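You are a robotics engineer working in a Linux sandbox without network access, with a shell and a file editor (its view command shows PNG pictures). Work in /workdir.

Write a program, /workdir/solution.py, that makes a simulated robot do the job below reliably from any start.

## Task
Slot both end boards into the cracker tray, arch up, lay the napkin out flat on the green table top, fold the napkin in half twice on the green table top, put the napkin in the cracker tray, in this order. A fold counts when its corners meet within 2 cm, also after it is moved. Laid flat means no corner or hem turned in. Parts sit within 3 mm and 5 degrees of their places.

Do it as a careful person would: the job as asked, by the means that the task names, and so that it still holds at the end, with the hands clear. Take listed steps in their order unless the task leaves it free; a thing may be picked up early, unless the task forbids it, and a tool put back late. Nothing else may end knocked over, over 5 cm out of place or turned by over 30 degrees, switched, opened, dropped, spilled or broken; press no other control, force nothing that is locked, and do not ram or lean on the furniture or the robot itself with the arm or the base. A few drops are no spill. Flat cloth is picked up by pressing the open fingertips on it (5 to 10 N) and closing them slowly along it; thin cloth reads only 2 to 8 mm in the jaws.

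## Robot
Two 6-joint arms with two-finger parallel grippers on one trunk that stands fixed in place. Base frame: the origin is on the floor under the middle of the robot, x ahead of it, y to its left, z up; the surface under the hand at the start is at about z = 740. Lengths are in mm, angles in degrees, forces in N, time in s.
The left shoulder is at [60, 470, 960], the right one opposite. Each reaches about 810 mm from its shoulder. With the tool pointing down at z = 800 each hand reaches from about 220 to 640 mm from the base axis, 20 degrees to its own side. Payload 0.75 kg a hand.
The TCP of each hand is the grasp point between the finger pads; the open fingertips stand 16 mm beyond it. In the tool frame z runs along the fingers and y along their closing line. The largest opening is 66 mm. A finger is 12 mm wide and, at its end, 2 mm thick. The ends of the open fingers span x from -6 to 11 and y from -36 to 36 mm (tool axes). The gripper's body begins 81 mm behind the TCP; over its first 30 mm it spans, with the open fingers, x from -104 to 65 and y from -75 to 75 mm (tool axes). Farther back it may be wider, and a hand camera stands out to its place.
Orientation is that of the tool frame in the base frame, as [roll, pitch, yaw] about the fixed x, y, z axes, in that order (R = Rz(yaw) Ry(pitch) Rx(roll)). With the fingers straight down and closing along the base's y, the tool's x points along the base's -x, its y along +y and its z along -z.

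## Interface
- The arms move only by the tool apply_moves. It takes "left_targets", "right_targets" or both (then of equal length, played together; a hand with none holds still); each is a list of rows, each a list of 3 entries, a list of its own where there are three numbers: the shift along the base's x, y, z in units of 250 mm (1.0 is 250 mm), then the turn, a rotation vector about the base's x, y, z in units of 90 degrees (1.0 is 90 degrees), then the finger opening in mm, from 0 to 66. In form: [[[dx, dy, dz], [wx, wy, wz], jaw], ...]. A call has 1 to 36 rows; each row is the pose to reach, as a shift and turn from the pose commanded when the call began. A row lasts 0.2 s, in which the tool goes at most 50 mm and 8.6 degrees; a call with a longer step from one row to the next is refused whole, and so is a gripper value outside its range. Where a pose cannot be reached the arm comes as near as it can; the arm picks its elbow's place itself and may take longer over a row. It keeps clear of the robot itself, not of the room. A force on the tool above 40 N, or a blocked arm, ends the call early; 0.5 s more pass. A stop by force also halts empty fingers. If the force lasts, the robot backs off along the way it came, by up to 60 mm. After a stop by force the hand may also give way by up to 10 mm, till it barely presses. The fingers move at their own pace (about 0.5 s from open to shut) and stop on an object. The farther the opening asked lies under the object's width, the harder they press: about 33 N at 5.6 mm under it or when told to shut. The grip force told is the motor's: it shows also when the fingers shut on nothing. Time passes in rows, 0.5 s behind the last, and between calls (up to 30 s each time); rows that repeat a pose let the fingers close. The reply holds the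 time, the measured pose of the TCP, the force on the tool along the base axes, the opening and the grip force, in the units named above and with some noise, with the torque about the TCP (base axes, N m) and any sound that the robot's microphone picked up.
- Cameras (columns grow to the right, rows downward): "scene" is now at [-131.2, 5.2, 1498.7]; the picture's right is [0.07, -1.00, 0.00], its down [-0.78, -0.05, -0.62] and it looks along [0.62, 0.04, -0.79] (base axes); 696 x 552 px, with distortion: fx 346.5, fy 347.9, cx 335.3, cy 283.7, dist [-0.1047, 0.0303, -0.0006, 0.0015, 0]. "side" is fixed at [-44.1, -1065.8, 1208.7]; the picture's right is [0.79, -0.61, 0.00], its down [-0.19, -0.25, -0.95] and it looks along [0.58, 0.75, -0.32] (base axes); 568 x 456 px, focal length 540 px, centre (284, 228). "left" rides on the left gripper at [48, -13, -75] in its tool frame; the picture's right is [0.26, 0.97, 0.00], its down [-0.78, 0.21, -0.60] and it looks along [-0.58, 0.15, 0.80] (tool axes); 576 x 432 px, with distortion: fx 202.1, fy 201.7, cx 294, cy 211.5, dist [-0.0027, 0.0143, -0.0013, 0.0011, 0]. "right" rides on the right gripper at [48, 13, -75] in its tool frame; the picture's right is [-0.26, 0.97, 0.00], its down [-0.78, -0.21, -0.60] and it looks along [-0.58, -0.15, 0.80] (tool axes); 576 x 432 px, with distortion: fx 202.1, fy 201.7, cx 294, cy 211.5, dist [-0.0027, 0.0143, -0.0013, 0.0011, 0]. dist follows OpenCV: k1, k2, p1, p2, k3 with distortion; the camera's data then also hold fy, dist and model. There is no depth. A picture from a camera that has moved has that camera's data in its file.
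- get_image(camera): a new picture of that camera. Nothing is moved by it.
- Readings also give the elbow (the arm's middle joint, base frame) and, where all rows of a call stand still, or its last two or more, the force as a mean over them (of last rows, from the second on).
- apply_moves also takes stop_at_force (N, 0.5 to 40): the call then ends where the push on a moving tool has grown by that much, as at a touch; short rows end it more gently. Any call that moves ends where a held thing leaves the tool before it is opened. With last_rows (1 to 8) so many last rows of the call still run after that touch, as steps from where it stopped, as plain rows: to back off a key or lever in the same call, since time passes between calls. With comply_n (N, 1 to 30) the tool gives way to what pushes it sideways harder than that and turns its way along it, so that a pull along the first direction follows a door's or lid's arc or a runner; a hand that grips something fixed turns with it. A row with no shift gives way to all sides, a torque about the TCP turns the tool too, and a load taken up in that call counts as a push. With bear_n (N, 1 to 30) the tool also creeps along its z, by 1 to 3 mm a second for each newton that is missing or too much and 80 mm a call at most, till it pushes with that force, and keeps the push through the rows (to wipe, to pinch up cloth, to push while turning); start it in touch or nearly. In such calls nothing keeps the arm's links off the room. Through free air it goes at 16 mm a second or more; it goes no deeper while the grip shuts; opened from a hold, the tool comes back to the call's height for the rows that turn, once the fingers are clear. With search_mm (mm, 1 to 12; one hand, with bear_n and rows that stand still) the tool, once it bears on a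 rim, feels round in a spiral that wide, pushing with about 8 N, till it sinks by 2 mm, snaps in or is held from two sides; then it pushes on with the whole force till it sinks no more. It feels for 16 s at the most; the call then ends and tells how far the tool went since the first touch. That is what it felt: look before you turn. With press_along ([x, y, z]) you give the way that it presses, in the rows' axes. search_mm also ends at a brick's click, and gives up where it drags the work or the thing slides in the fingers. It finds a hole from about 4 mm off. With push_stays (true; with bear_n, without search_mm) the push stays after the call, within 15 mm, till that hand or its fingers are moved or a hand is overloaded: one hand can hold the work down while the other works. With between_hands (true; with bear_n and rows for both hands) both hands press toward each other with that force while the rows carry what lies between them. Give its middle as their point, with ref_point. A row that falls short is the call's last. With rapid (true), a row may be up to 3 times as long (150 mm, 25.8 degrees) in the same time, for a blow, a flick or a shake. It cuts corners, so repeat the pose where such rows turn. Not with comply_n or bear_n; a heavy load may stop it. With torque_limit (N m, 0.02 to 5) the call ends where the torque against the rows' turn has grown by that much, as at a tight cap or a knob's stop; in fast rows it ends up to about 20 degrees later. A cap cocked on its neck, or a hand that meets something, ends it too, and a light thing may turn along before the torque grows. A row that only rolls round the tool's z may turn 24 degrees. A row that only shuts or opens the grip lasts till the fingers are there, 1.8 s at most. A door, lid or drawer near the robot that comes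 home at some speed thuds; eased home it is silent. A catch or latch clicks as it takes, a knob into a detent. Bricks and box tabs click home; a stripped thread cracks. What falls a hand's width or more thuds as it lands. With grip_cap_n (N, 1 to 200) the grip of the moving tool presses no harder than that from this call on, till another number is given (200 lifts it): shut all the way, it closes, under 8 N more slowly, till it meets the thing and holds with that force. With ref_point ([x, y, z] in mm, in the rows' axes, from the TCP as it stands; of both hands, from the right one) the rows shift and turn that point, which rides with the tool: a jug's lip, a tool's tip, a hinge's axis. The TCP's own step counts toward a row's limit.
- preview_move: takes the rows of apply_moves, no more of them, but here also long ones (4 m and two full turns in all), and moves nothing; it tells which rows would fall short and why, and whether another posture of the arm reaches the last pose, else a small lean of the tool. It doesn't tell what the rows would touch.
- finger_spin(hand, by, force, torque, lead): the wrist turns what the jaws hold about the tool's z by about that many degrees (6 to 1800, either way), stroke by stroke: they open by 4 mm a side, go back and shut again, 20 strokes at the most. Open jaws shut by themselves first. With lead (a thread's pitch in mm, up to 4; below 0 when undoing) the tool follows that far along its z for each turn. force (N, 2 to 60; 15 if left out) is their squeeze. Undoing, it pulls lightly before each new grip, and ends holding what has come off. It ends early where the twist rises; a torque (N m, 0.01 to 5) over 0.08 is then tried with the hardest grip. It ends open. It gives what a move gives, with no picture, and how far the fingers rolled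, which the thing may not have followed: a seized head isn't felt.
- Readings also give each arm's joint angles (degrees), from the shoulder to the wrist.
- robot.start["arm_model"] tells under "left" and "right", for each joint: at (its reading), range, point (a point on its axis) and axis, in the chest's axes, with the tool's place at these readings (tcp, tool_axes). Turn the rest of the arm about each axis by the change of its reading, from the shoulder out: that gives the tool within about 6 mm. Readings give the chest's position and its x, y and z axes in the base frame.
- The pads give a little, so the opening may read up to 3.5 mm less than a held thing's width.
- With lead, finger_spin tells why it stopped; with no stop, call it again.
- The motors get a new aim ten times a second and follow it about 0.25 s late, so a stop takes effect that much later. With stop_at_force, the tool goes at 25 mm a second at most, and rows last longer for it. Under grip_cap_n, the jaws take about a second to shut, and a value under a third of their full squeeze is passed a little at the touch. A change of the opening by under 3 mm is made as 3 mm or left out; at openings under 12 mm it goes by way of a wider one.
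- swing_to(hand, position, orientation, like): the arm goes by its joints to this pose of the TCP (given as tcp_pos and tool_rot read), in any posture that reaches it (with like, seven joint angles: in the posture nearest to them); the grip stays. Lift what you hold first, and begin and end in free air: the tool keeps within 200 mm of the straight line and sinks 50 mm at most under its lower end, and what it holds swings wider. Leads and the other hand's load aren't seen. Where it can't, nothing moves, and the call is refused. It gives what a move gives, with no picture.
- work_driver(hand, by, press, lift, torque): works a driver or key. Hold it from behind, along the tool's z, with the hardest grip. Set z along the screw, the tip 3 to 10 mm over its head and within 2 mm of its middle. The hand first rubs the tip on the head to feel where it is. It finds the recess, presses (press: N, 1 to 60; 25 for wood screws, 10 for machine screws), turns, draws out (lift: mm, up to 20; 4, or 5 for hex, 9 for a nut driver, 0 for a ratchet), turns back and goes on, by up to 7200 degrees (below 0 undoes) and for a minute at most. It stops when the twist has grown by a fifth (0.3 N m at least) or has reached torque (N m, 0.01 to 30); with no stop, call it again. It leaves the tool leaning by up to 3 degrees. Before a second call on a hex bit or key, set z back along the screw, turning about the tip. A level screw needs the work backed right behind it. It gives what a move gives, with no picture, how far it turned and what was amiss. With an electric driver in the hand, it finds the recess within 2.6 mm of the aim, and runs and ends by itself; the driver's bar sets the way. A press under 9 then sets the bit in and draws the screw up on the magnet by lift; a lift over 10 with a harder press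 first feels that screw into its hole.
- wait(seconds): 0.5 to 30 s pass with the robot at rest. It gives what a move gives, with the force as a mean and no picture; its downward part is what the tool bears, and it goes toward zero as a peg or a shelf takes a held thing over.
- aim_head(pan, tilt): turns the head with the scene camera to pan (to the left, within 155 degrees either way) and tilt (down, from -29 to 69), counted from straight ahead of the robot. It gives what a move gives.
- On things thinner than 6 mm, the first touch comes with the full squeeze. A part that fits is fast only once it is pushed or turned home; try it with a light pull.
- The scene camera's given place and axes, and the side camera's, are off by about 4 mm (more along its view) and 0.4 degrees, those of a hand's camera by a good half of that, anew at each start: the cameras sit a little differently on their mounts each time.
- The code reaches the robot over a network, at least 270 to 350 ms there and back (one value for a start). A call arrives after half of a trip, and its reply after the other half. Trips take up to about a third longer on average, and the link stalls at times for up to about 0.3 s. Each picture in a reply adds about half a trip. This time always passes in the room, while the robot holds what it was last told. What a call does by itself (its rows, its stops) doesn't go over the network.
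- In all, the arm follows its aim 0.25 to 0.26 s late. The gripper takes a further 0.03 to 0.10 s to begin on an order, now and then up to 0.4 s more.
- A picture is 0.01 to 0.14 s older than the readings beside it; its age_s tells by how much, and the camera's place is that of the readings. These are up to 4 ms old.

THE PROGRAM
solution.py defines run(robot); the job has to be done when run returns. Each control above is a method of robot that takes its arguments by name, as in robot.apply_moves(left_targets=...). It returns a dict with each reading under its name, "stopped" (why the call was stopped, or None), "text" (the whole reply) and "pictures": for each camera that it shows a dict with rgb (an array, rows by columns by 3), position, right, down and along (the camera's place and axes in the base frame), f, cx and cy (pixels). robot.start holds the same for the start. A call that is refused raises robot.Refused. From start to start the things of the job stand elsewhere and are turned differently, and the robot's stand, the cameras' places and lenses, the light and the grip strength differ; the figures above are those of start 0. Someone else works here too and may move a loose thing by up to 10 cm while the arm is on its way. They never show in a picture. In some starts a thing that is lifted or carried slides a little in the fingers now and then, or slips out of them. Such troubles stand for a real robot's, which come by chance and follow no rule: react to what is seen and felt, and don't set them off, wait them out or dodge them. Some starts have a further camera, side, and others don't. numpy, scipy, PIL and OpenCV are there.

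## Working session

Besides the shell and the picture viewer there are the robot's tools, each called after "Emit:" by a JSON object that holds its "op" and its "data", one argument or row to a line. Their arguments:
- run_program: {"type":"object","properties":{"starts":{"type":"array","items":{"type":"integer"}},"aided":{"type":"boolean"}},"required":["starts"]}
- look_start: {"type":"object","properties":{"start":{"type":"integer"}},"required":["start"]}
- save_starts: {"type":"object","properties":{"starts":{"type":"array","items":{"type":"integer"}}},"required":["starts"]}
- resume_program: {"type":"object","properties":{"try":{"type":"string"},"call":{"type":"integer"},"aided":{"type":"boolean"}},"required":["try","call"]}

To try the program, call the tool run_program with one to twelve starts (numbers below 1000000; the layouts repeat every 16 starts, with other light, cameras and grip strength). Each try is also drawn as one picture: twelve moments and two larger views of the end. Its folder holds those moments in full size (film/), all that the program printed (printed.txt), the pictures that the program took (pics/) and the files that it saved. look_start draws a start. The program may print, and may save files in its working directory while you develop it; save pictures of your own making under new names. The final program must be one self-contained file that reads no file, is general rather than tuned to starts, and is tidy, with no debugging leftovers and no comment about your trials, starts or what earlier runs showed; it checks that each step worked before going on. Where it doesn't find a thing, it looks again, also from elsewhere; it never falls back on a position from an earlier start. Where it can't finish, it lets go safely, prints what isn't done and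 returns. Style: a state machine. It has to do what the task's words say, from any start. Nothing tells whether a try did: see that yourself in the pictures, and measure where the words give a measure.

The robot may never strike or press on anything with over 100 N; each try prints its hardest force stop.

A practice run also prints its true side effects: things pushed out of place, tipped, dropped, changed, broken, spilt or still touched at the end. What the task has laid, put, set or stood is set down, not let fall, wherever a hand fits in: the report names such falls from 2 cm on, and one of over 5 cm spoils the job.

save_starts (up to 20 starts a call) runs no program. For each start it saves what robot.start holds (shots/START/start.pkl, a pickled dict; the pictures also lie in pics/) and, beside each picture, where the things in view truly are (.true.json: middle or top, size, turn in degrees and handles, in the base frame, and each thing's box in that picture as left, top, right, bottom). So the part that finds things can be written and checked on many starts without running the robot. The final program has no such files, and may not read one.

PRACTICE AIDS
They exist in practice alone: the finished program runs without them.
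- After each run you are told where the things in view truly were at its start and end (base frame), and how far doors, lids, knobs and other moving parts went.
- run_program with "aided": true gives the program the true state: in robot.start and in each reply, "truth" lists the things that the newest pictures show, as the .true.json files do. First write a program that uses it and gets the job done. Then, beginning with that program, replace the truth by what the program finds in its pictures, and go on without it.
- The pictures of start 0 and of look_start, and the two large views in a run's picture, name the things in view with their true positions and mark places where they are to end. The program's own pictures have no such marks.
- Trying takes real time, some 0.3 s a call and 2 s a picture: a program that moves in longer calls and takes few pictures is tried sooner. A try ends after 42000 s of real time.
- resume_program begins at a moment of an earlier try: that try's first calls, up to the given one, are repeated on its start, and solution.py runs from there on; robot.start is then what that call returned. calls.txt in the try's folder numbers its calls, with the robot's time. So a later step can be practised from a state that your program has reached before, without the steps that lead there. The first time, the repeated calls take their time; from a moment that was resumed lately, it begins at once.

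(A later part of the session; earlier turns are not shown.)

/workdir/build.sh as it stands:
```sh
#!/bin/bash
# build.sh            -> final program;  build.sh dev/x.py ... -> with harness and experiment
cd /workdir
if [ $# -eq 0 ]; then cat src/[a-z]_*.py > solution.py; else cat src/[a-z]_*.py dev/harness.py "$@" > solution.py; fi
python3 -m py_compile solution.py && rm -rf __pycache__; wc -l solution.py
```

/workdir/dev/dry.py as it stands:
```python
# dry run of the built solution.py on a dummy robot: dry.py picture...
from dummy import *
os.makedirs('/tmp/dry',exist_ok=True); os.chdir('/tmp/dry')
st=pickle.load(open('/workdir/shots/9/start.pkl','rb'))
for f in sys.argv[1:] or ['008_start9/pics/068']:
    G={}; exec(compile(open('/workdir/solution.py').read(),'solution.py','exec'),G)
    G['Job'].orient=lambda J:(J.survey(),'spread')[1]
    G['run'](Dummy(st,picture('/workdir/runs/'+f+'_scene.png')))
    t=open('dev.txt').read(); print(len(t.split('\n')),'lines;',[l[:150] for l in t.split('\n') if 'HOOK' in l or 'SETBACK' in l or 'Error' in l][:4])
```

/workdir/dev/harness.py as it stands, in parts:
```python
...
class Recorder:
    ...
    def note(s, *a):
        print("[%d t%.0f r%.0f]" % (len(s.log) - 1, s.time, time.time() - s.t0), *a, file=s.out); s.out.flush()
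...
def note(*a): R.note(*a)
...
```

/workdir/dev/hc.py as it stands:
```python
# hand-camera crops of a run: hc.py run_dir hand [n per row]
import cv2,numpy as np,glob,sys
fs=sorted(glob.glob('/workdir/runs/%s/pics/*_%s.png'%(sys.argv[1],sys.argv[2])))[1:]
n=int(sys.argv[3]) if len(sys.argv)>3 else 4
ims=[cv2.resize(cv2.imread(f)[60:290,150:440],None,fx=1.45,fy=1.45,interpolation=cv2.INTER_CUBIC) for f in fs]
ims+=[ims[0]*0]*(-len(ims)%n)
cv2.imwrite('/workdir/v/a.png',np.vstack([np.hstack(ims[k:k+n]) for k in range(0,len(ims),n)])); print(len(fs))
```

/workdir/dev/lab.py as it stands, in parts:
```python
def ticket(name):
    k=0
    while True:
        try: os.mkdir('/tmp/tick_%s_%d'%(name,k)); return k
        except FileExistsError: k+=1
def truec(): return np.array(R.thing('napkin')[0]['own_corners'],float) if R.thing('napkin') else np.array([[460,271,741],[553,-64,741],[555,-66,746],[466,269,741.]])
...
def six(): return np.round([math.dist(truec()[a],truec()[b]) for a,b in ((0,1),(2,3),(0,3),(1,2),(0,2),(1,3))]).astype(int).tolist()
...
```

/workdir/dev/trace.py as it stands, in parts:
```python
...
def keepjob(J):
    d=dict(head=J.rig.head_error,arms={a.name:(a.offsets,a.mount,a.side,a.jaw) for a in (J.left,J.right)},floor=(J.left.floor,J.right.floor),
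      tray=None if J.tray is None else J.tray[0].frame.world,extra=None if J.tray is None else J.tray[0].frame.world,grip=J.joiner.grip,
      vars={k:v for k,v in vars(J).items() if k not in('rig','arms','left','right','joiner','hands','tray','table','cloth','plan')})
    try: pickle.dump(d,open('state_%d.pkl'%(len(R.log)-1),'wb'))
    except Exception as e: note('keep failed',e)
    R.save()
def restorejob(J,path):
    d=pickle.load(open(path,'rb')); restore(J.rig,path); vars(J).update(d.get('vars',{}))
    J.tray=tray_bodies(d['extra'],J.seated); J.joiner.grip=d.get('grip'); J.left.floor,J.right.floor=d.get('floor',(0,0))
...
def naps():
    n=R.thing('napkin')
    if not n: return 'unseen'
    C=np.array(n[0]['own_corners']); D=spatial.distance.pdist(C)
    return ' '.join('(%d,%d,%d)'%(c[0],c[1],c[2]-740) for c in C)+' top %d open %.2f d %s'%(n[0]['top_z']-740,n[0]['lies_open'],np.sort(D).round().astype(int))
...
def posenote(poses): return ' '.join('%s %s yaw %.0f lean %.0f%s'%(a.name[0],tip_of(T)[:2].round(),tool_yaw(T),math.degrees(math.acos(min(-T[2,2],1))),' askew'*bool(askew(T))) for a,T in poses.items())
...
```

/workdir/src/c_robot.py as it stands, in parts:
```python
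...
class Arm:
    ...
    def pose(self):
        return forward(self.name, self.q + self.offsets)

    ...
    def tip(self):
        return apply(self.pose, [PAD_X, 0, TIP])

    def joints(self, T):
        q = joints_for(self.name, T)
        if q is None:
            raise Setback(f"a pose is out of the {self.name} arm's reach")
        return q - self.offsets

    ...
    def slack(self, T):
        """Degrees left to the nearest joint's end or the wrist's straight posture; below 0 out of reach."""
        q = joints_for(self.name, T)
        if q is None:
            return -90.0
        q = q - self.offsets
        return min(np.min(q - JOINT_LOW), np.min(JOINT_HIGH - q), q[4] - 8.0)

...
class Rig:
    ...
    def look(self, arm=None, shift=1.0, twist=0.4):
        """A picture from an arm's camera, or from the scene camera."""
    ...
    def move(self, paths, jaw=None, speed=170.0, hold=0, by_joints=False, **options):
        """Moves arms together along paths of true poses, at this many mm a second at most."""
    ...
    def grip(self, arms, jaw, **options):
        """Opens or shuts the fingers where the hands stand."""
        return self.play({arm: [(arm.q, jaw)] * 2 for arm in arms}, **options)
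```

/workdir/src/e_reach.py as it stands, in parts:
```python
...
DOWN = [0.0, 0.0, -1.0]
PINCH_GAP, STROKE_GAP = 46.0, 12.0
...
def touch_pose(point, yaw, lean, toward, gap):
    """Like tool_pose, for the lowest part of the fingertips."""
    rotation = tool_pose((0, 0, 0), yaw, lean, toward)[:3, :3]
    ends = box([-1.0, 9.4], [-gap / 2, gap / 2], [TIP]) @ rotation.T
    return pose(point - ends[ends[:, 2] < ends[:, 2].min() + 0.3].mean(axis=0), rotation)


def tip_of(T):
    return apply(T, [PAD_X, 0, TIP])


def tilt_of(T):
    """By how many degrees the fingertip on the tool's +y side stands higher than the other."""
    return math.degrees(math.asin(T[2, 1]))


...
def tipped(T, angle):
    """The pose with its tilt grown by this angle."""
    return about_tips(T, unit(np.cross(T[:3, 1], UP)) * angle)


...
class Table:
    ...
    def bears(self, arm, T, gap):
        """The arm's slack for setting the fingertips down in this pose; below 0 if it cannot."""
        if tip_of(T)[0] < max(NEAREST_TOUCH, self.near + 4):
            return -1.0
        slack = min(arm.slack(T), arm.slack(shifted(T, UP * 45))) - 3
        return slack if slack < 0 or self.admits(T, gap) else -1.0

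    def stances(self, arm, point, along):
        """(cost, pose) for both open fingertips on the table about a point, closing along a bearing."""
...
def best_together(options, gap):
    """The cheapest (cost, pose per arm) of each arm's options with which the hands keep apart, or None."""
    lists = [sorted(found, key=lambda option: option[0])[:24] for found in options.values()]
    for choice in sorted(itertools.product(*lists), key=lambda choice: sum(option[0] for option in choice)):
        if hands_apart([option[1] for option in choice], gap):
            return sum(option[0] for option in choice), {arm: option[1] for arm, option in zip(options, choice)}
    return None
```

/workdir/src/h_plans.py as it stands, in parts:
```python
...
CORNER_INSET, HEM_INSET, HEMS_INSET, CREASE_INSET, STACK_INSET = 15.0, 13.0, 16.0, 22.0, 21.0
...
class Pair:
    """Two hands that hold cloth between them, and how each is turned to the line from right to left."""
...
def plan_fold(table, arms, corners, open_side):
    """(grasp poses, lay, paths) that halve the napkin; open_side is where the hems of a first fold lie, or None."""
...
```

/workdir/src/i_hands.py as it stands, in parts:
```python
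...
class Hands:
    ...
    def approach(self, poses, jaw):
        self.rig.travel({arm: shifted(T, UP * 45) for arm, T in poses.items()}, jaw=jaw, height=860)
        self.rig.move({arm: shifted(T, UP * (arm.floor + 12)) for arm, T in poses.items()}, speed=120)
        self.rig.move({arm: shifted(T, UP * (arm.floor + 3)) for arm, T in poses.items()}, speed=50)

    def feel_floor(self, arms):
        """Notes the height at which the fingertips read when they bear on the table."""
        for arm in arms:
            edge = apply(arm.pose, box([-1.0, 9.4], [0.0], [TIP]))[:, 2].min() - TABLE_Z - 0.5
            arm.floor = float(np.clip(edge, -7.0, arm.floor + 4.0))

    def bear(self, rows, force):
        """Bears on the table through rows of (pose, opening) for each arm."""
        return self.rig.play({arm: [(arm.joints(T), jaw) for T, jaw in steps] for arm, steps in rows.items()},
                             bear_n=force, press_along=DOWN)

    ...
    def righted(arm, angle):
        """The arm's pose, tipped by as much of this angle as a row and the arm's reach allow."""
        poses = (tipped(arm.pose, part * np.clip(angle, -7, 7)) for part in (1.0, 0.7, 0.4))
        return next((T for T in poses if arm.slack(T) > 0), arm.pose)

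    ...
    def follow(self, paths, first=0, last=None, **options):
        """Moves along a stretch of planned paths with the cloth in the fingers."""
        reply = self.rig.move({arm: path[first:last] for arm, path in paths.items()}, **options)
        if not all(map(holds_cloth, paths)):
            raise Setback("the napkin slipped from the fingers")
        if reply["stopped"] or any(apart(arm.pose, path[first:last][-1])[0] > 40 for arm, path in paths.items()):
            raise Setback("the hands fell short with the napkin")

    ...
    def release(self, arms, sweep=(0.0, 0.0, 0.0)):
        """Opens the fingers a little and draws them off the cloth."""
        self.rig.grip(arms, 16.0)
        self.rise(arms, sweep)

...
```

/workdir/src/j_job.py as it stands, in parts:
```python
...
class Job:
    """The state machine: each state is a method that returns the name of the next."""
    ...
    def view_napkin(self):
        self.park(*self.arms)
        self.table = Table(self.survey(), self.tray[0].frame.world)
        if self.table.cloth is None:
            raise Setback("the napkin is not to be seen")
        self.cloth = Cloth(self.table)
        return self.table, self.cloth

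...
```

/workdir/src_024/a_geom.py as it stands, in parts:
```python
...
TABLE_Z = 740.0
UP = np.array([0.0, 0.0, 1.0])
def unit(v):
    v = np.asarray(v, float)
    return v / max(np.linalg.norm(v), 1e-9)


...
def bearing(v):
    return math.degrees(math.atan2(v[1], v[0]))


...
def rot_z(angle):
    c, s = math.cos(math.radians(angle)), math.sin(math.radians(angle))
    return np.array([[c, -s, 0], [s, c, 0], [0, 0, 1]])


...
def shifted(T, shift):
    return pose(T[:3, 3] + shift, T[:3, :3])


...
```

Emit:
{"op": "resume_program", "data": {
  "try": "026_start0",
  "call": 75,
  "aided": true
}}

```text
start 0: the program ran to its end; ended at 295 s after 30 calls; force stops 0; side effects: none; picture: runs/033_start0/film.png
truly, at the start (base frame, mm): cracker tray middle [418.0, -350.0, 761.0], turned -8.0 degrees; end board middle [612.0, -293.0, 775.0], turned -100.0 degrees; end board middle [655.0, -301.0, 775.0], turned -100.0 degrees; napkin middle [425.0, 376.0, 759.0], its own corners [[376.0, 390.0, 740.0], [350.0, 308.0, 741.0], [526.0, 376.0, 741.0], [437.0, 501.0, 741.0]], 28% lying open; green table top top [595.0, 40.0, 740.0], turned -90.0 degrees; cracker tray top [418.0, -350.0, 748.0], turned -8.0 degrees; pineapple pulp bundle middle [365.0, -740.0, 763.0], turned -90.0 degrees; small saucer middle [365.0, -740.0, 748.0], turned -90.0 degrees; juice glass middle [345.0, -855.0, 765.0], turned -90.0 degrees; wooden piston middle [400.0, -635.0, 763.0], turned -90.0 degrees; perforated sleeve middle [535.0, -665.0, 775.0], turned -90.0 degrees; juice pan middle [519.0, -815.0, 753.0], turned -90.0 degrees; press frame middle [472.0, -1040.0, 858.0], turned -90.0 degrees
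truly, at the end (base frame, mm): cracker tray middle [418.0, -350.0, 761.0], turned -8.0 degrees; end board middle [612.0, -293.0, 775.0], turned -100.0 degrees; end board middle [655.0, -301.0, 775.0], turned -100.0 degrees; napkin middle [371.0, -309.0, 763.0], its own corners [[360.0, -407.0, 750.0], [385.0, -450.0, 754.0], [460.0, -340.0, 749.0], [431.0, -338.0, 751.0]], 25% lying open; green table top top [595.0, 40.0, 740.0], turned -90.0 degrees; cracker tray top [418.0, -350.0, 748.0], turned -8.0 degrees; wooden piston middle [400.0, -635.0, 763.0], turned -90.0 degrees; pineapple pulp bundle middle [365.0, -740.0, 763.0], turned -90.0 degrees; small saucer middle [365.0, -740.0, 748.0], turned -90.0 degrees; perforated sleeve middle [535.0, -665.0, 775.0], turned -90.0 degrees
{} mid [308, 298, 9, 6] shut [307, 291, 14, 8] [10.1, 4.2] again [313, 295, 16, 7] [10.1, 4.0] again [312, 294, 16, 7] [10.3, 4.0]
air (341,-53,1) (418,-165,1) (512,-118,35) (503,-111,32) top 183 o [1.7, 1.9]
end [150, 20, 146, 223, 161, 220] (331,21,1) (297,-125,2) (489,-12,2) (476,3,1) top 42 open 0.27 d [ 20 146 150 16
regrip 1.9
hang [73, 35, 108, 112, 114, 128] (281,5,91) (337,-40,79) (380,58,111) (354,80,119) top 320 open 1.9
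tray [50, 29, 99, 133, 120, 121] (360,-407,10) (385,-450,14) (460,-340,9) (431,-338,11) top 73 open 0.25 d [ 29  50  9
calls 30 sim 294 real 709
```

Emit:
{"op": "resume_program", "data": {
  "try": "026_start0",
  "call": 75,
  "aided": true
}}

```text
start 0: the program ran to its end; ended at 291 s after 31 calls; force stops 0; side effects: none; picture: runs/034_start0/film.png
truly, at the start (base frame, mm): cracker tray middle [418.0, -350.0, 761.0], turned -8.0 degrees; end board middle [612.0, -293.0, 775.0], turned -100.0 degrees; end board middle [655.0, -301.0, 775.0], turned -100.0 degrees; napkin middle [425.0, 376.0, 759.0], its own corners [[376.0, 390.0, 740.0], [350.0, 308.0, 741.0], [526.0, 376.0, 741.0], [437.0, 501.0, 741.0]], 28% lying open; green table top top [595.0, 40.0, 740.0], turned -90.0 degrees; cracker tray top [418.0, -350.0, 748.0], turned -8.0 degrees; pineapple pulp bundle middle [365.0, -740.0, 763.0], turned -90.0 degrees; small saucer middle [365.0, -740.0, 748.0], turned -90.0 degrees; juice glass middle [345.0, -855.0, 765.0], turned -90.0 degrees; wooden piston middle [400.0, -635.0, 763.0], turned -90.0 degrees; perforated sleeve middle [535.0, -665.0, 775.0], turned -90.0 degrees; juice pan middle [519.0, -815.0, 753.0], turned -90.0 degrees; press frame middle [472.0, -1040.0, 858.0], turned -90.0 degrees
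truly, at the end (base frame, mm): cracker tray middle [418.0, -350.0, 761.0], turned -8.0 degrees; end board middle [612.0, -293.0, 775.0], turned -100.0 degrees; end board middle [655.0, -301.0, 775.0], turned -100.0 degrees; napkin middle [390.0, -355.0, 761.0], its own corners [[367.0, -491.0, 742.0], [361.0, -492.0, 753.0], [492.0, -414.0, 760.0], [480.0, -363.0, 749.0]], 28% lying open; green table top top [595.0, 40.0, 740.0], turned -90.0 degrees; cracker tray top [418.0, -350.0, 748.0], turned -8.0 degrees; wooden piston middle [400.0, -635.0, 763.0], turned -90.0 degrees; pineapple pulp bundle middle [365.0, -740.0, 763.0], turned -90.0 degrees; small saucer middle [365.0, -740.0, 748.0], turned -90.0 degrees; perforated sleeve middle [535.0, -665.0, 775.0], turned -90.0 degrees
{'rise': 7} mid [306, 302, 8, 5] shut [305, 295, 13, 5] [10.8, 10.8] again [307, 296, 14, 5] [10.4, 10.6] again [308, 296, 16, 5] [10.8, 10.6]
air (338,-64,1) (380,-181,1) (522,-137,12) (516,-133,26) top 182 o [11.0, 10.6]
end [136, 18, 154, 214, 169, 209] (332,-2,1) (318,-137,1) (500,-24,4) (486,-13,1) top 37 open 0.33 d [ 18 136 154 
regrip 1.7
hang [26, 49, 125, 59, 81, 103] (312,-16,82) (338,-15,77) (387,15,89) (425,22,119) top 315 ope 1.7
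tray [13, 54, 171, 153, 148, 176] (367,-491,2) (361,-492,13) (492,-414,20) (480,-363,9) top 52 open 0.28 d [ 13  54 148
calls 31 sim 290 real 725
```

```bash
cd /workdir
python3 - <<'E'
import cv2,numpy as np,glob
ims=[]
for r in ('033','034'):
    fs=sorted(glob.glob('runs/%s_start0/pics/*_scene.png'%r)); print([f[-13:] for f in fs])
    for f in fs[-5:]: ims.append(cv2.resize(cv2.imread(f)[110:400,230:560],None,fx=1.05,fy=1.05))
cv2.imwrite('v/a.png',np.vstack([np.hstack(ims[:5]),np.hstack(ims[5:])]))
E
```

```text
['103_scene.png', '118_scene.png', '124_scene.png', '128_scene.png', '130_scene.png', '135_scene.png']
['103_scene.png', '119_scene.png', '125_scene.png', '129_scene.png', '131_scene.png', '136_scene.png']
```

View /workdir/v/a.png

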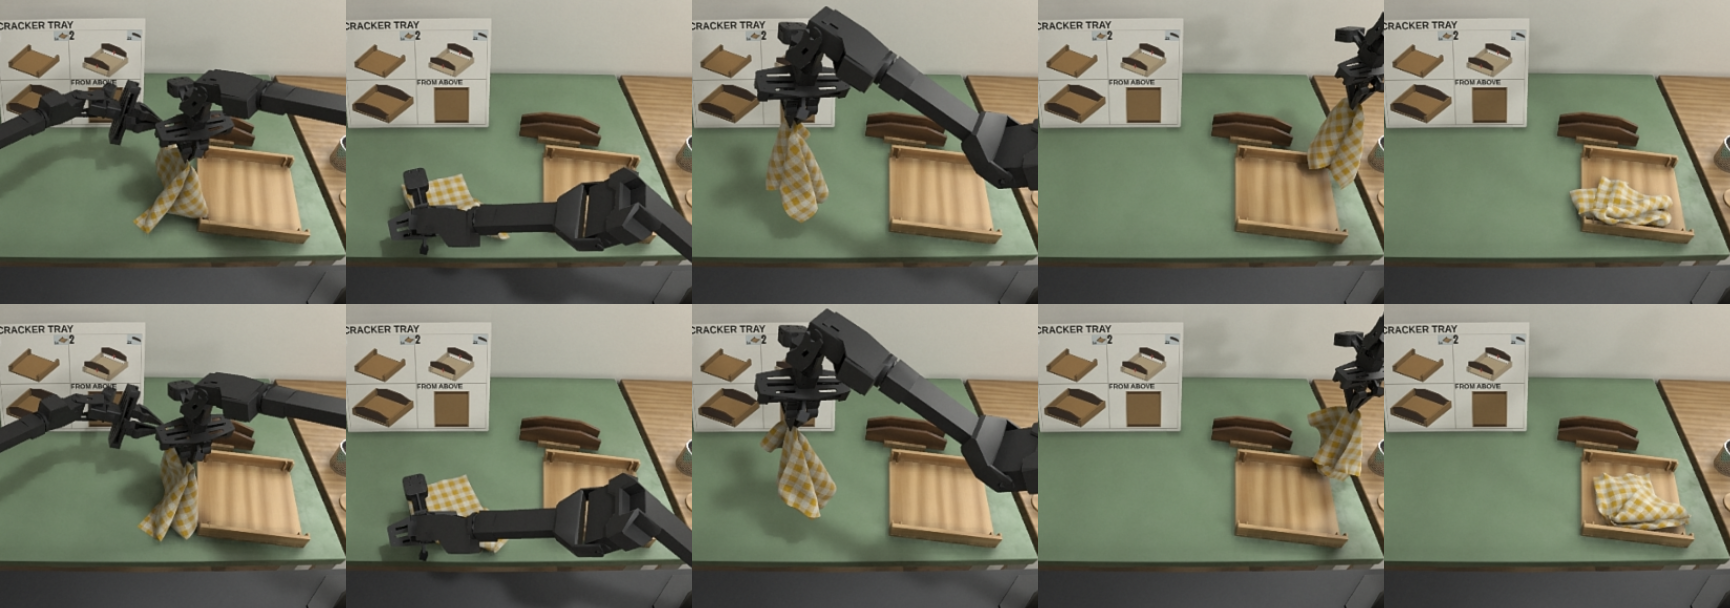

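```bash
cd /workdir; cat >> dev/lab.py <<'E'
def wedge_pose(arm,point,inward,lean,gap):
    """lower (outer) fingertip at point, fingers leaning toward inward"""
    b=bearing(inward); c=[touch_pose(np.array([point[0],point[1],TABLE_Z]),b+s,lean,b,gap) for s in (90,-90)]
    return max(c,key=lambda T:arm.slack(T)-max(abs(arm.joints(T)[5])-100,0)/5 if arm.slack(T)>0 else -99)
def rel(): 
    C=truec(); return [(C[3]-C[0]).round().astype(int).tolist(),(C[2]-C[1]).round().astype(int).tolist(),C[0].astype(int).tolist()]
E
cat > dev/e22.py <<'E'
def experiment(R):
    J=Job(R); restorejob(J,'/workdir/runs/026_start0/state_75.pkl'); k=ticket('e22'); J.view_napkin(); H=J.hands; arm=J.left
    lean,gap,sweep=[(38,30,50),(4,46,0),(15,40,40)][k%3]
    c=J.cloth.corners; K,E=c[2],c[3]; inward=unit(c[1]-c[2]); p=K+unit(E-K)*45
    def show(tag): print(tag,rel(),'gap',arm.gap,'tip',arm.tip.round(),'F',arm.force.round()); J.rig.look(arm)
    T=wedge_pose(arm,p-inward*(14 if sweep else 6),inward,lean,gap)
    H.approach({arm:T},gap); H.bear({arm:[(arm.pose,gap)]*3},5); show('bear %s'%((lean,gap,sweep),))
    if sweep:
        for n in range(2):
            J.rig.move({arm:shifted(arm.pose,inward*sweep/2)},speed=40,hold=1,bear_n=5,press_along=DOWN); show('swept')
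    H.bear({arm:[(arm.pose,0)]},5); show('shut')
    P=arm.pose
    J.rig.move({arm:shifted(P,UP*30)},speed=80,hold=1); show('30 up')
    J.rig.move({arm:shifted(P,UP*100+inward*20)},speed=80,hold=1); show('100 up')
E
./build.sh dev/trace.py dev/lab.py dev/e22.py; cd dev; rm -rf /tmp/tick_*; python3 dry.py 026_start0/pics/093 026_start0/pics/093 2>&1 | tail -9; rm -rf /tmp/tick_*
```

```text
2240 solution.py
100 up [[6, -2, 0], [2, -2, 5], [460, 271, 741]] gap 2 tip [447. 196. 854.] F [0. 0. 0.]
calls 17 sim 20 real 1
3 lines; []
bear (4, 46, 0) [[6, -2, 0], [2, -2, 5], [460, 271, 741]] gap 46.0 tip [433. 245. 746.] F [0. 0. 0.]
shut [[6, -2, 0], [2, -2, 5], [460, 271, 741]] gap 2 tip [433. 245. 746.] F [0. 0. 0.]
30 up [[6, -2, 0], [2, -2, 5], [460, 271, 741]] gap 2 tip [434. 245. 776.] F [0. 0. 0.]
100 up [[6, -2, 0], [2, -2, 5], [460, 271, 741]] gap 2 tip [439. 226. 846.] F [0. 0. 0.]
calls 13 sim 17 real 1
3 lines; []
```

Emit:
{"op": "resume_program", "data": {
  "try": "026_start0",
  "call": 75,
  "aided": true
}}

```text
start 0: the program ran to its end; ended at 239 s after 16 calls; force stops 0; side effects: party napkin is still touched; picture: runs/035_start0/film.png
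truly, at the start (base frame, mm): cracker tray middle [418.0, -350.0, 761.0], turned -8.0 degrees; end board middle [612.0, -293.0, 775.0], turned -100.0 degrees; end board middle [655.0, -301.0, 775.0], turned -100.0 degrees; napkin middle [425.0, 376.0, 759.0], its own corners [[376.0, 390.0, 740.0], [350.0, 308.0, 741.0], [526.0, 376.0, 741.0], [437.0, 501.0, 741.0]], 28% lying open; green table top top [595.0, 40.0, 740.0], turned -90.0 degrees; cracker tray top [418.0, -350.0, 748.0], turned -8.0 degrees; pineapple pulp bundle middle [365.0, -740.0, 763.0], turned -90.0 degrees; small saucer middle [365.0, -740.0, 748.0], turned -90.0 degrees; juice glass middle [345.0, -855.0, 765.0], turned -90.0 degrees; wooden piston middle [400.0, -635.0, 763.0], turned -90.0 degrees; perforated sleeve middle [535.0, -665.0, 775.0], turned -90.0 degrees; juice pan middle [519.0, -815.0, 753.0], turned -90.0 degrees; press frame middle [472.0, -1040.0, 858.0], turned -90.0 degrees
truly, at the end (base frame, mm): cracker tray middle [418.0, -350.0, 761.0], turned -8.0 degrees; end board middle [612.0, -293.0, 775.0], turned -100.0 degrees; end board middle [655.0, -301.0, 775.0], turned -100.0 degrees; napkin middle [444.0, 76.0, 763.0], its own corners [[477.0, 209.0, 839.0], [553.0, -66.0, 741.0], [554.0, -68.0, 745.0], [476.0, 214.0, 872.0]], 42% lying open; green table top top [595.0, 40.0, 740.0], turned -90.0 degrees; cracker tray top [418.0, -350.0, 748.0], turned -8.0 degrees; leaflet middle [762.0, 117.0, 873.0], turned -90.0 degrees; wooden piston middle [400.0, -635.0, 763.0], turned -90.0 degrees; pineapple pulp bundle middle [365.0, -740.0, 763.0], turned -90.0 degrees; small saucer middle [365.0, -740.0, 748.0], turned -90.0 degrees; perforated sleeve middle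 [535.0, -665.0, 775.0], turned -90.0 degrees
bear (38, 30, 50) [[6, -2, 0], [2, -2, 5], [460, 271, 741]] gap 29.4 tip [432. 264. 751.] F [-9.  6. 14.]
swept [[6, 2, 0], [2, -2, 5], [462, 262, 741]] gap 29.4 tip [439. 240. 752.] F [-4.  2.  5.]
swept [[7, 3, 7], [2, -1, 5], [465, 244, 747]] gap 29.3 tip [448. 216. 752.] F [-4.  3.  7.]
shut [[-3, 11, 27], [2, -2, 4], [472, 229, 740]] gap 2.1 tip [448. 214. 747.] F [-4.  3.  7.]
30 up [[-2, 9, 31], [2, -2, 4], [467, 229, 763]] gap 2.1 tip [443. 214. 771.] F [ 4. -2. -4.]
100 up [[-1, 5, 34], [1, -2, 4], [477, 209, 838]] gap 2.1 tip [453. 195. 846.] F [ 0.  1. -3.]
calls 16 sim 238 real 178
```

Emit:
{"op": "resume_program", "data": {
  "try": "026_start0",
  "call": 75,
  "aided": true
}}

```text
start 0: the program ran to its end; ended at 234 s after 12 calls; force stops 0; side effects: party napkin is still touched; picture: runs/036_start0/film.png
truly, at the start (base frame, mm): cracker tray middle [418.0, -350.0, 761.0], turned -8.0 degrees; end board middle [612.0, -293.0, 775.0], turned -100.0 degrees; end board middle [655.0, -301.0, 775.0], turned -100.0 degrees; napkin middle [425.0, 376.0, 759.0], its own corners [[376.0, 390.0, 740.0], [350.0, 308.0, 741.0], [526.0, 376.0, 741.0], [437.0, 501.0, 741.0]], 28% lying open; green table top top [595.0, 40.0, 740.0], turned -90.0 degrees; cracker tray top [418.0, -350.0, 748.0], turned -8.0 degrees; pineapple pulp bundle middle [365.0, -740.0, 763.0], turned -90.0 degrees; small saucer middle [365.0, -740.0, 748.0], turned -90.0 degrees; juice glass middle [345.0, -855.0, 765.0], turned -90.0 degrees; wooden piston middle [400.0, -635.0, 763.0], turned -90.0 degrees; perforated sleeve middle [535.0, -665.0, 775.0], turned -90.0 degrees; juice pan middle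 [519.0, -815.0, 753.0], turned -90.0 degrees; press frame middle [472.0, -1040.0, 858.0], turned -90.0 degrees
truly, at the end (base frame, mm): cracker tray middle [418.0, -350.0, 761.0], turned -8.0 degrees; end board middle [612.0, -293.0, 775.0], turned -100.0 degrees; end board middle [655.0, -301.0, 775.0], turned -100.0 degrees; napkin middle [438.0, 101.0, 762.0], its own corners [[460.0, 248.0, 842.0], [554.0, -45.0, 741.0], [559.0, -32.0, 746.0], [455.0, 246.0, 837.0]], 42% lying open; green table top top [595.0, 40.0, 740.0], turned -90.0 degrees; cracker tray top [418.0, -350.0, 748.0], turned -8.0 degrees; leaflet middle [762.0, 117.0, 873.0], turned -90.0 degrees; wooden piston middle [400.0, -635.0, 763.0], turned -90.0 degrees; pineapple pulp bundle middle [365.0, -740.0, 763.0], turned -90.0 degrees; small saucer middle [365.0, -740.0, 748.0], turned -90.0 degrees; perforated sleeve middle [535.0, -665.0, 775.0], turned -90.0 degrees
bear (4, 46, 0) [[6, -2, 0], [2, -2, 5], [460, 271, 741]] gap 46.0 tip [431. 247. 742.] F [-5.  3. 12.]
shut [[-1, -1, 15], [5, 14, 5], [459, 266, 740]] gap 9.5 tip [435. 248. 744.] F [-1.  3. 10.]
30 up [[-7, -1, -3], [5, 14, 5], [456, 265, 769]] gap 1.7 tip [434. 246. 773.] F [ 0.  1. -3.]
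100 up [[-5, -1, -5], [5, 13, 5], [460, 248, 842]] gap 1.7 tip [439. 229. 843.] F [ 0.  0. -3.]
calls 12 sim 233 real 123
```

```bash
cd /workdir; python3 dev/hc.py 035_start0 left 5; cp v/a.png v/b.png; python3 dev/hc.py 036_start0 left 5; python3 - <<'E'
import cv2,numpy as np
a=np.vstack([cv2.imread('/workdir/v/b.png'),cv2.imread('/workdir/v/a.png')]); cv2.imwrite('/workdir/v/a.png',cv2.resize(a,None,fx=.85,fy=.85,interpolation=cv2.INTER_AREA))
E
```

```text
5
3
```

View /workdir/v/a.png

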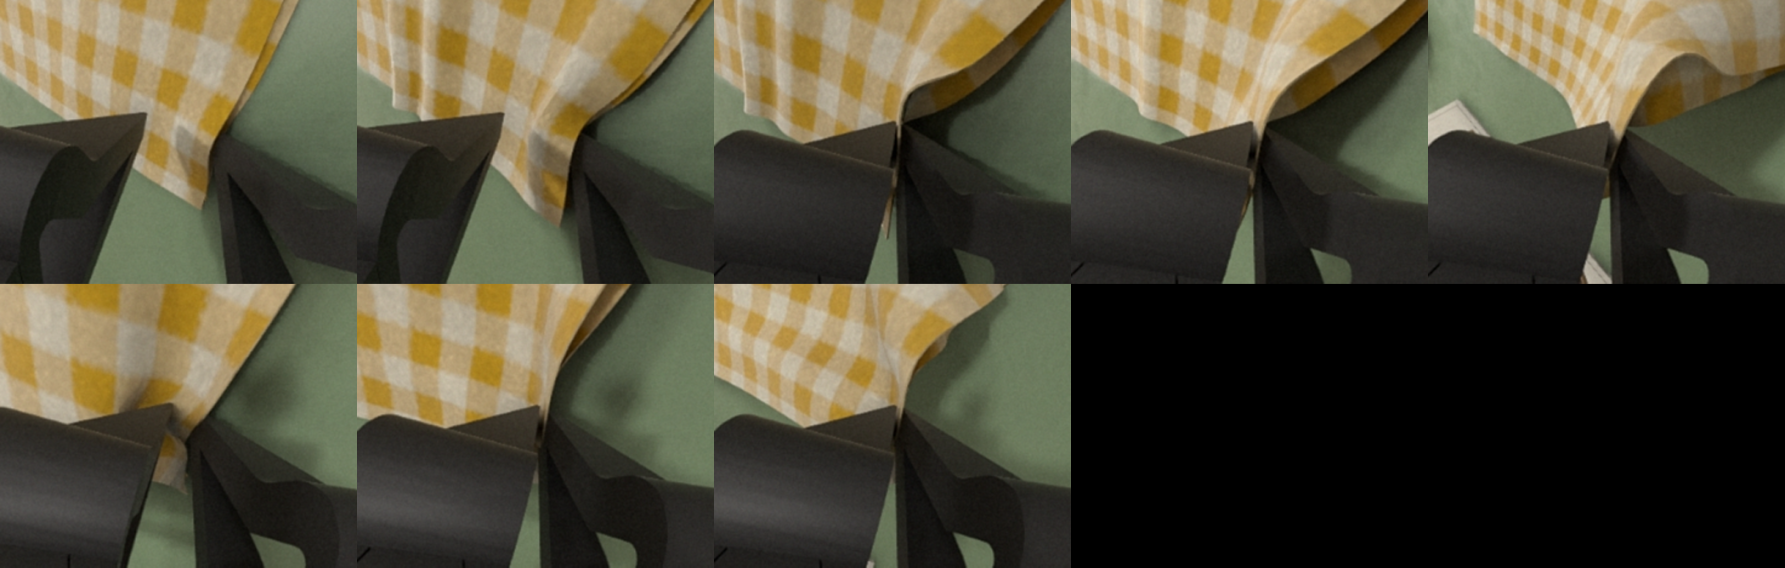

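```bash
cd /workdir
cat >> dev/lab.py <<'E'
def bite2(H,poses,sweeps,gap=42,force=8,dip=4):
    first={a:shifted(T,-sweeps.get(a,np.zeros(3))*gap/2) for a,T in poses.items()}
    gaps={a:gap if a in sweeps else PINCH_GAP for a in poses}
    H.approach(first,gaps); H.bear({a:[(a.pose,gaps[a])]*3 for a in poses},force)
    rows={}
    for a in poses:
        s=sweeps.get(a,np.zeros(3)); want=dip*np.sign(a.pose[:3,1]@s)
        L=H.righted(a,(1.0 if a in sweeps else 1.3)*(want-tilt_of(a.pose)))
        rows[a]=[(L,gaps[a])]*3+[(shifted(L,s*gap/4),gaps[a]),(shifted(L,s*gap/2),0),(shifted(L,s*gap/2),0)]
    H.bear(rows,force); H.feel_floor(poses); out='shut %s %s'%(six()[:4],[a.gap for a in poses])
    for a in sweeps: H.rig.look(a)
    H.follow({arm: [shifted(arm.pose, UP * 30 + (arm.tip - tip_of(T)) * [1, 1, 0]*0)] for arm, T in poses.items()}, speed=80)
    return out
def fold2(J,gap=42,out=8,**k):
    H=J.hands; c=J.cloth.corners; m=(c+np.roll(c,-1,axis=0))/2
    E=sorted(min((m[[0,2]],m[[1,3]]),key=lambda e:np.linalg.norm(e[0]-e[1])),key=lambda e:e@J.open_sides[0]); inward=unit(E[0]-E[1])
    def grasp(table,arms,ends,insets,skews=0):
        found=[]
        for hem,cr in (arms,arms[::-1]):
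            o={hem:[(c+(math.degrees(math.acos(-T[2,2]))/12)**2,T) for c,T in table.stances(hem,E[1]+inward*(gap-out),bearing(inward)) if table.bears(hem,shifted(T,-inward*gap/2),gap)>0],
               cr:table.stances(cr,E[0]-inward*CREASE_INSET,bearing(inward)+90)}
            found.append(best_together({a:o[a] for a in arms},24))
        return min((f for f in found if f),key=lambda f:f[0],default=None)
    globals()['fold_grasp']=grasp
    poses,lay,paths=plan_fold(J.table,J.arms,c,J.open_sides[0]); note(posenote(poses))
    hem=min(poses,key=lambda a:np.linalg.norm(tip_of(poses[a])-E[1]))
    print(posenote(poses),bite2(H,poses,{hem:inward},gap,**k))
    H.follow(paths, 0, -4, speed=130, hold=3); print('air',naps()[:62],[a.gap for a in poses]); J.rig.look()
    H.follow(paths, -4, None, speed=110); H.release(paths,14*lay.travel)
    J.open_sides = [rot_z(lay.line - Pair(poses).line) @ side for side in J.open_sides] + [-lay.travel]
    J.view_napkin(); print('end',six(),naps()[:80]); keepjob(J)
E
cat > dev/e23.py <<'E'
def experiment(R):
    J=Job(R); restorejob(J,'/workdir/runs/026_start0/state_75.pkl'); k=ticket('e23'); J.view_napkin()
    fold2(J,**[dict(),dict(gap=34,out=7)][k%2])
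E
./build.sh dev/trace.py dev/lab.py dev/e23.py; cd dev; rm -rf /tmp/tick_*; python3 dry.py 026_start0/pics/093 026_start0/pics/093 2>&1 | tail -12; rm -rf /tmp/tick_*
```

```text
2260 solution.py
l [485.  98.] yaw 106 lean 0 r [381.  68.] yaw -164 lean 40 shut [348, 347, 6, 6] [2, 2]
air unseen [2, 2]
end [348, 347, 6, 6, 350, 344] unseen
calls 16 sim 36 real 4
11 lines; []
l [493.  94.] yaw 106 lean 5 r [381.  68.] yaw 16 lean 35 shut [348, 347, 6, 6] [2, 2]
air unseen [2, 2]
end [348, 347, 6, 6, 350, 344] unseen
calls 18 sim 43 real 5
11 lines; []
```

Emit:
{"op": "resume_program", "data": {
  "try": "026_start0",
  "call": 75,
  "aided": true
}}

```text
start 0: the program ran to its end; ended at 256 s after 15 calls; force stops 0; side effects: none; picture: runs/037_start0/film.png
truly, at the start (base frame, mm): cracker tray middle [418.0, -350.0, 761.0], turned -8.0 degrees; end board middle [612.0, -293.0, 775.0], turned -100.0 degrees; end board middle [655.0, -301.0, 775.0], turned -100.0 degrees; napkin middle [425.0, 376.0, 759.0], its own corners [[376.0, 390.0, 740.0], [350.0, 308.0, 741.0], [526.0, 376.0, 741.0], [437.0, 501.0, 741.0]], 28% lying open; green table top top [595.0, 40.0, 740.0], turned -90.0 degrees; cracker tray top [418.0, -350.0, 748.0], turned -8.0 degrees; pineapple pulp bundle middle [365.0, -740.0, 763.0], turned -90.0 degrees; small saucer middle [365.0, -740.0, 748.0], turned -90.0 degrees; juice glass middle [345.0, -855.0, 765.0], turned -90.0 degrees; wooden piston middle [400.0, -635.0, 763.0], turned -90.0 degrees; perforated sleeve middle [535.0, -665.0, 775.0], turned -90.0 degrees; juice pan middle [519.0, -815.0, 753.0], turned -90.0 degrees; press frame middle [472.0, -1040.0, 858.0], turned -90.0 degrees
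truly, at the end (base frame, mm): cracker tray middle [418.0, -350.0, 761.0], turned -8.0 degrees; end board middle [612.0, -293.0, 775.0], turned -100.0 degrees; end board middle [655.0, -301.0, 775.0], turned -100.0 degrees; napkin middle [371.0, 24.0, 748.0], its own corners [[335.0, -91.0, 741.0], [408.0, -91.0, 741.0], [501.0, -18.0, 743.0], [487.0, 20.0, 741.0]], 33% lying open; green table top top [595.0, 40.0, 740.0], turned -90.0 degrees; cracker tray top [418.0, -350.0, 748.0], turned -8.0 degrees; wooden piston middle [400.0, -635.0, 763.0], turned -90.0 degrees; pineapple pulp bundle middle [365.0, -740.0, 763.0], turned -90.0 degrees; small saucer middle [365.0, -740.0, 748.0], turned -90.0 degrees; perforated sleeve middle [535.0, -665.0, 775.0], turned -90.0 degrees
l [485.  98.] yaw 106 lean 0 r [381.  68.] yaw -164 lean 40 shut [337, 325, 15, 5] [1.5, 2.1]
air (328,-94,1) (412,-144,1) (531,-135,57) (486,-109,11) top 191 o [1.5, 1.9]
end [73, 41, 188, 118, 181, 136] (335,-91,1) (408,-91,1) (501,-18,3) (487,20,1) top 37 open 0.33 d [ 41  73 118 1
calls 15 sim 255 real 246
```

Emit:
{"op": "resume_program", "data": {
  "try": "026_start0",
  "call": 75,
  "aided": true
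}}

```text
start 0: the program ran to its end; ended at 264 s after 17 calls; force stops 0; side effects: none; picture: runs/038_start0/film.png
truly, at the start (base frame, mm): cracker tray middle [418.0, -350.0, 761.0], turned -8.0 degrees; end board middle [612.0, -293.0, 775.0], turned -100.0 degrees; end board middle [655.0, -301.0, 775.0], turned -100.0 degrees; napkin middle [425.0, 376.0, 759.0], its own corners [[376.0, 390.0, 740.0], [350.0, 308.0, 741.0], [526.0, 376.0, 741.0], [437.0, 501.0, 741.0]], 28% lying open; green table top top [595.0, 40.0, 740.0], turned -90.0 degrees; cracker tray top [418.0, -350.0, 748.0], turned -8.0 degrees; pineapple pulp bundle middle [365.0, -740.0, 763.0], turned -90.0 degrees; small saucer middle [365.0, -740.0, 748.0], turned -90.0 degrees; juice glass middle [345.0, -855.0, 765.0], turned -90.0 degrees; wooden piston middle [400.0, -635.0, 763.0], turned -90.0 degrees; perforated sleeve middle [535.0, -665.0, 775.0], turned -90.0 degrees; juice pan middle [519.0, -815.0, 753.0], turned -90.0 degrees; press frame middle [472.0, -1040.0, 858.0], turned -90.0 degrees
truly, at the end (base frame, mm): cracker tray middle [418.0, -350.0, 761.0], turned -8.0 degrees; end board middle [612.0, -293.0, 775.0], turned -100.0 degrees; end board middle [655.0, -301.0, 775.0], turned -100.0 degrees; napkin middle [385.0, 28.0, 752.0], its own corners [[408.0, -31.0, 741.0], [395.0, -87.0, 764.0], [457.0, 17.0, 741.0], [469.0, 19.0, 752.0]], 28% lying open; green table top top [595.0, 40.0, 740.0], turned -90.0 degrees; cracker tray top [418.0, -350.0, 748.0], turned -8.0 degrees; wooden piston middle [400.0, -635.0, 763.0], turned -90.0 degrees; pineapple pulp bundle middle [365.0, -740.0, 763.0], turned -90.0 degrees; small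 saucer middle [365.0, -740.0, 748.0], turned -90.0 degrees; perforated sleeve middle [535.0, -665.0, 775.0], turned -90.0 degrees
l [494.  94.] yaw 106 lean 5 r [381.  68.] yaw 16 lean 35 shut [342, 318, 24, 8] [1.7, 2.1]
air (417,-68,1) (397,-128,1) (514,-116,26) (482,-88,3) top 184 ope [1.7, 2.1]
end [62, 16, 80, 123, 69, 130] (408,-31,1) (395,-87,24) (457,17,1) (469,19,12) top 38 open 0.28 d [ 16  62  69 
calls 17 sim 264 real 243
```

```bash
cd /workdir; for r in 036 037 038; do echo "## $r"; grep "bear\|follow" runs/${r}_start0/dev.txt | cut -c1-200 | head -5; done; python3 - <<'E'
import cv2,numpy as np,glob
ims=[]
for r in ('037','038'):
    f=sorted(glob.glob('runs/%s_start0/pics/*_left.png'%r))[-1]; ims.append(cv2.resize(cv2.imread(f)[40:300,150:440],None,fx=1.5,fy=1.5,interpolation=cv2.INTER_CUBIC))
    f=sorted(glob.glob('runs/%s_start0/pics/*_scene.png'%r))[-1]; ims.append(cv2.resize(cv2.imread(f)[230:360,270:415],(435,390),interpolation=cv2.INTER_CUBIC))
cv2.imwrite('v/a.png',np.hstack(ims))
E
```

```text
## 036
## 037
[8 t234 r109] follow l tip [485.  97. 761.] F [-1.  0. -3.] gap 1.5 fl 2.1 r tip [382.  64. 765.] F [ 3.  7. -3.] gap 1.9 fl 3.2 (432,256,1) (547,-58,1) (546,-57,6) (444,248,2) top 35 open 0.45 d [  5
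[9 t240 r160] follow l tip [ 493. -128.  910.] F [-6.  7.  0.] gap 1.5 fl 2.1 r tip [ 400. -156.  909.] F [ 2.  3. -3.] gap 1.9 fl 3.2 (328,-94,1) (412,-144,1) (531,-135,57) (486,-109,11) top 191 open
[11 t245 r203] follow l tip [429. 110. 745.] F [ 6. -6. -3.] gap 1.5 fl 2.1 r tip [331.  86. 750.] F [-2. -7.  2.] gap 1.9 fl 3.2 (324,-95,1) (399,-101,5) (492,-3,1) (485,3,0) top 35 open 0.30 d [  9 
## 038
[9 t239 r111] follow l tip [496.  93. 765.] F [ 7. -5. -3.] gap 1.7 fl 2.9 r tip [380.  68. 764.] F [ 3.  7. -3.] gap 2.1 fl 4.2 (447,262,1) (537,-63,1) (538,-57,6) (465,247,1) top 38 open 0.47 d [  8
[10 t244 r153] follow l tip [ 504. -120.  905.] F [-8.  7.  2.] gap 1.7 fl 2.9 r tip [ 404. -145.  910.] F [ 4.  5. -2.] gap 2.1 fl 4.2 (417,-68,1) (397,-128,1) (514,-116,26) (482,-88,3) top 184 open 
[12 t250 r202] follow l tip [453. 122. 746.] F [-8.  5.  2.] gap 1.7 fl 2.9 r tip [353.  98. 751.] F [ -4. -10.   4.] gap 2.1 fl 4.2 (408,-32,1) (395,-89,23) (457,14,1) (469,17,12) top 36 open 0.27 d 
```

View /workdir/v/a.png

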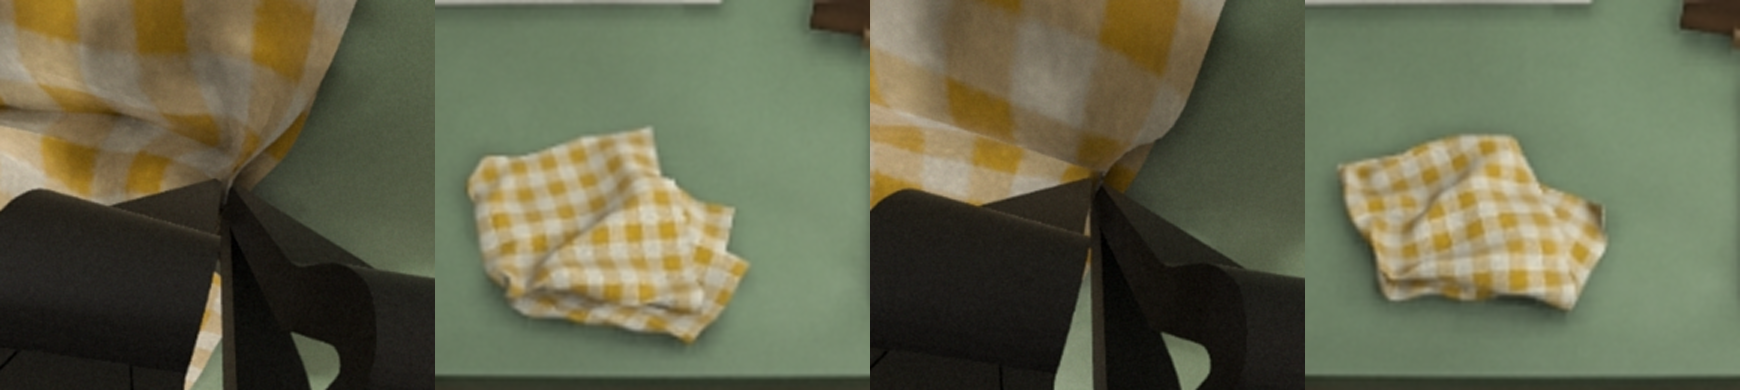

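```bash
cd /workdir
cat >> dev/lab.py <<'E'
def take4(H,poses,gaps,force=4,mid=24,tip=25,always=False):
    H.approach(poses,gaps)
    H.bear({a:[(a.pose,gaps[a])]*3 for a in poses},force)
    H.bear({a:[(L,gaps[a])]*3+[(L,mid)] for a in poses for L in [H.righted(a,-1.3*tilt_of(a.pose))]},force)
    H.feel_floor(poses); out='mid %s'%(six()[:4],); level={a:a.pose for a in poses}
    if not always:
        H.bear({a:[(a.pose,0.0)] for a in poses},force); out+=' shut %s %s'%(six()[:4],[a.gap for a in poses])
    for k in range(2):
        jam=[a for a in poses if a.gap>9]
        if not jam: break
        T={a:max((shifted(tipped(level[a],s*tip*(1+.4*k)),UP*4) for s in (1,-1)),key=a.slack) for a in jam}
        H.rig.move(T,jaw=17,speed=50,hold=1); H.rig.grip(jam,0)
        out+=' tipped %s %s'%(six()[:4],[a.gap for a in poses]); H.rig.look(jam[0])
    H.follow({a:[shifted(level[a],UP*30+(tip_of(level[a])-tip_of(T))*[1,1,0])] for a,T in poses.items()},speed=80)
    return out+' up %s'%[a.gap for a in poses]
def fold2b(J,gaps,**k):
    H=J.hands; poses,lay,paths=plan_fold(J.table,J.arms,J.cloth.corners,J.open_sides[0])
    print(gaps,k,take4(H,poses,dict(zip(J.arms,gaps)),**k))
    H.follow(paths, 0, -4, speed=130, hold=3); print('air',naps()[:62],[a.gap for a in poses]); J.rig.look()
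    H.follow(paths, -4, None, speed=110); print('laid',six()); H.release(paths,14*lay.travel)
    J.open_sides = [rot_z(lay.line - Pair(poses).line) @ side for side in J.open_sides] + [-lay.travel]
    J.view_napkin(); print('end',six(),naps()[:80]); keepjob(J)
E
cat > dev/e24.py <<'E'
def experiment(R):
    J=Job(R); restorejob(J,'/workdir/runs/026_start0/state_75.pkl'); k=ticket('e24'); J.view_napkin()
    fold2b(J,(66,66),**[dict(),dict(always=True)][k%2])
E
./build.sh dev/trace.py dev/lab.py dev/e24.py; cd dev; rm -rf /tmp/tick_*; python3 dry.py 026_start0/pics/093 026_start0/pics/093 2>&1 | tail -12; rm -rf /tmp/tick_*
```

```text
2282 solution.py
(66, 66) {} mid [348, 347, 6, 6] shut [348, 347, 6, 6] [2, 2] up [2, 2]
air unseen [2, 2]
laid [348, 347, 6, 6, 350, 344]
end [348, 347, 6, 6, 350, 344] unseen
calls 16 sim 37 real 3
10 lines; []
(66, 66) {'always': True} mid [348, 347, 6, 6] tipped [348, 347, 6, 6] [2, 2] up [2, 2]
air unseen [2, 2]
laid [348, 347, 6, 6, 350, 344]
end [348, 347, 6, 6, 350, 344] unseen
calls 18 sim 40 real 4
10 lines; []
```

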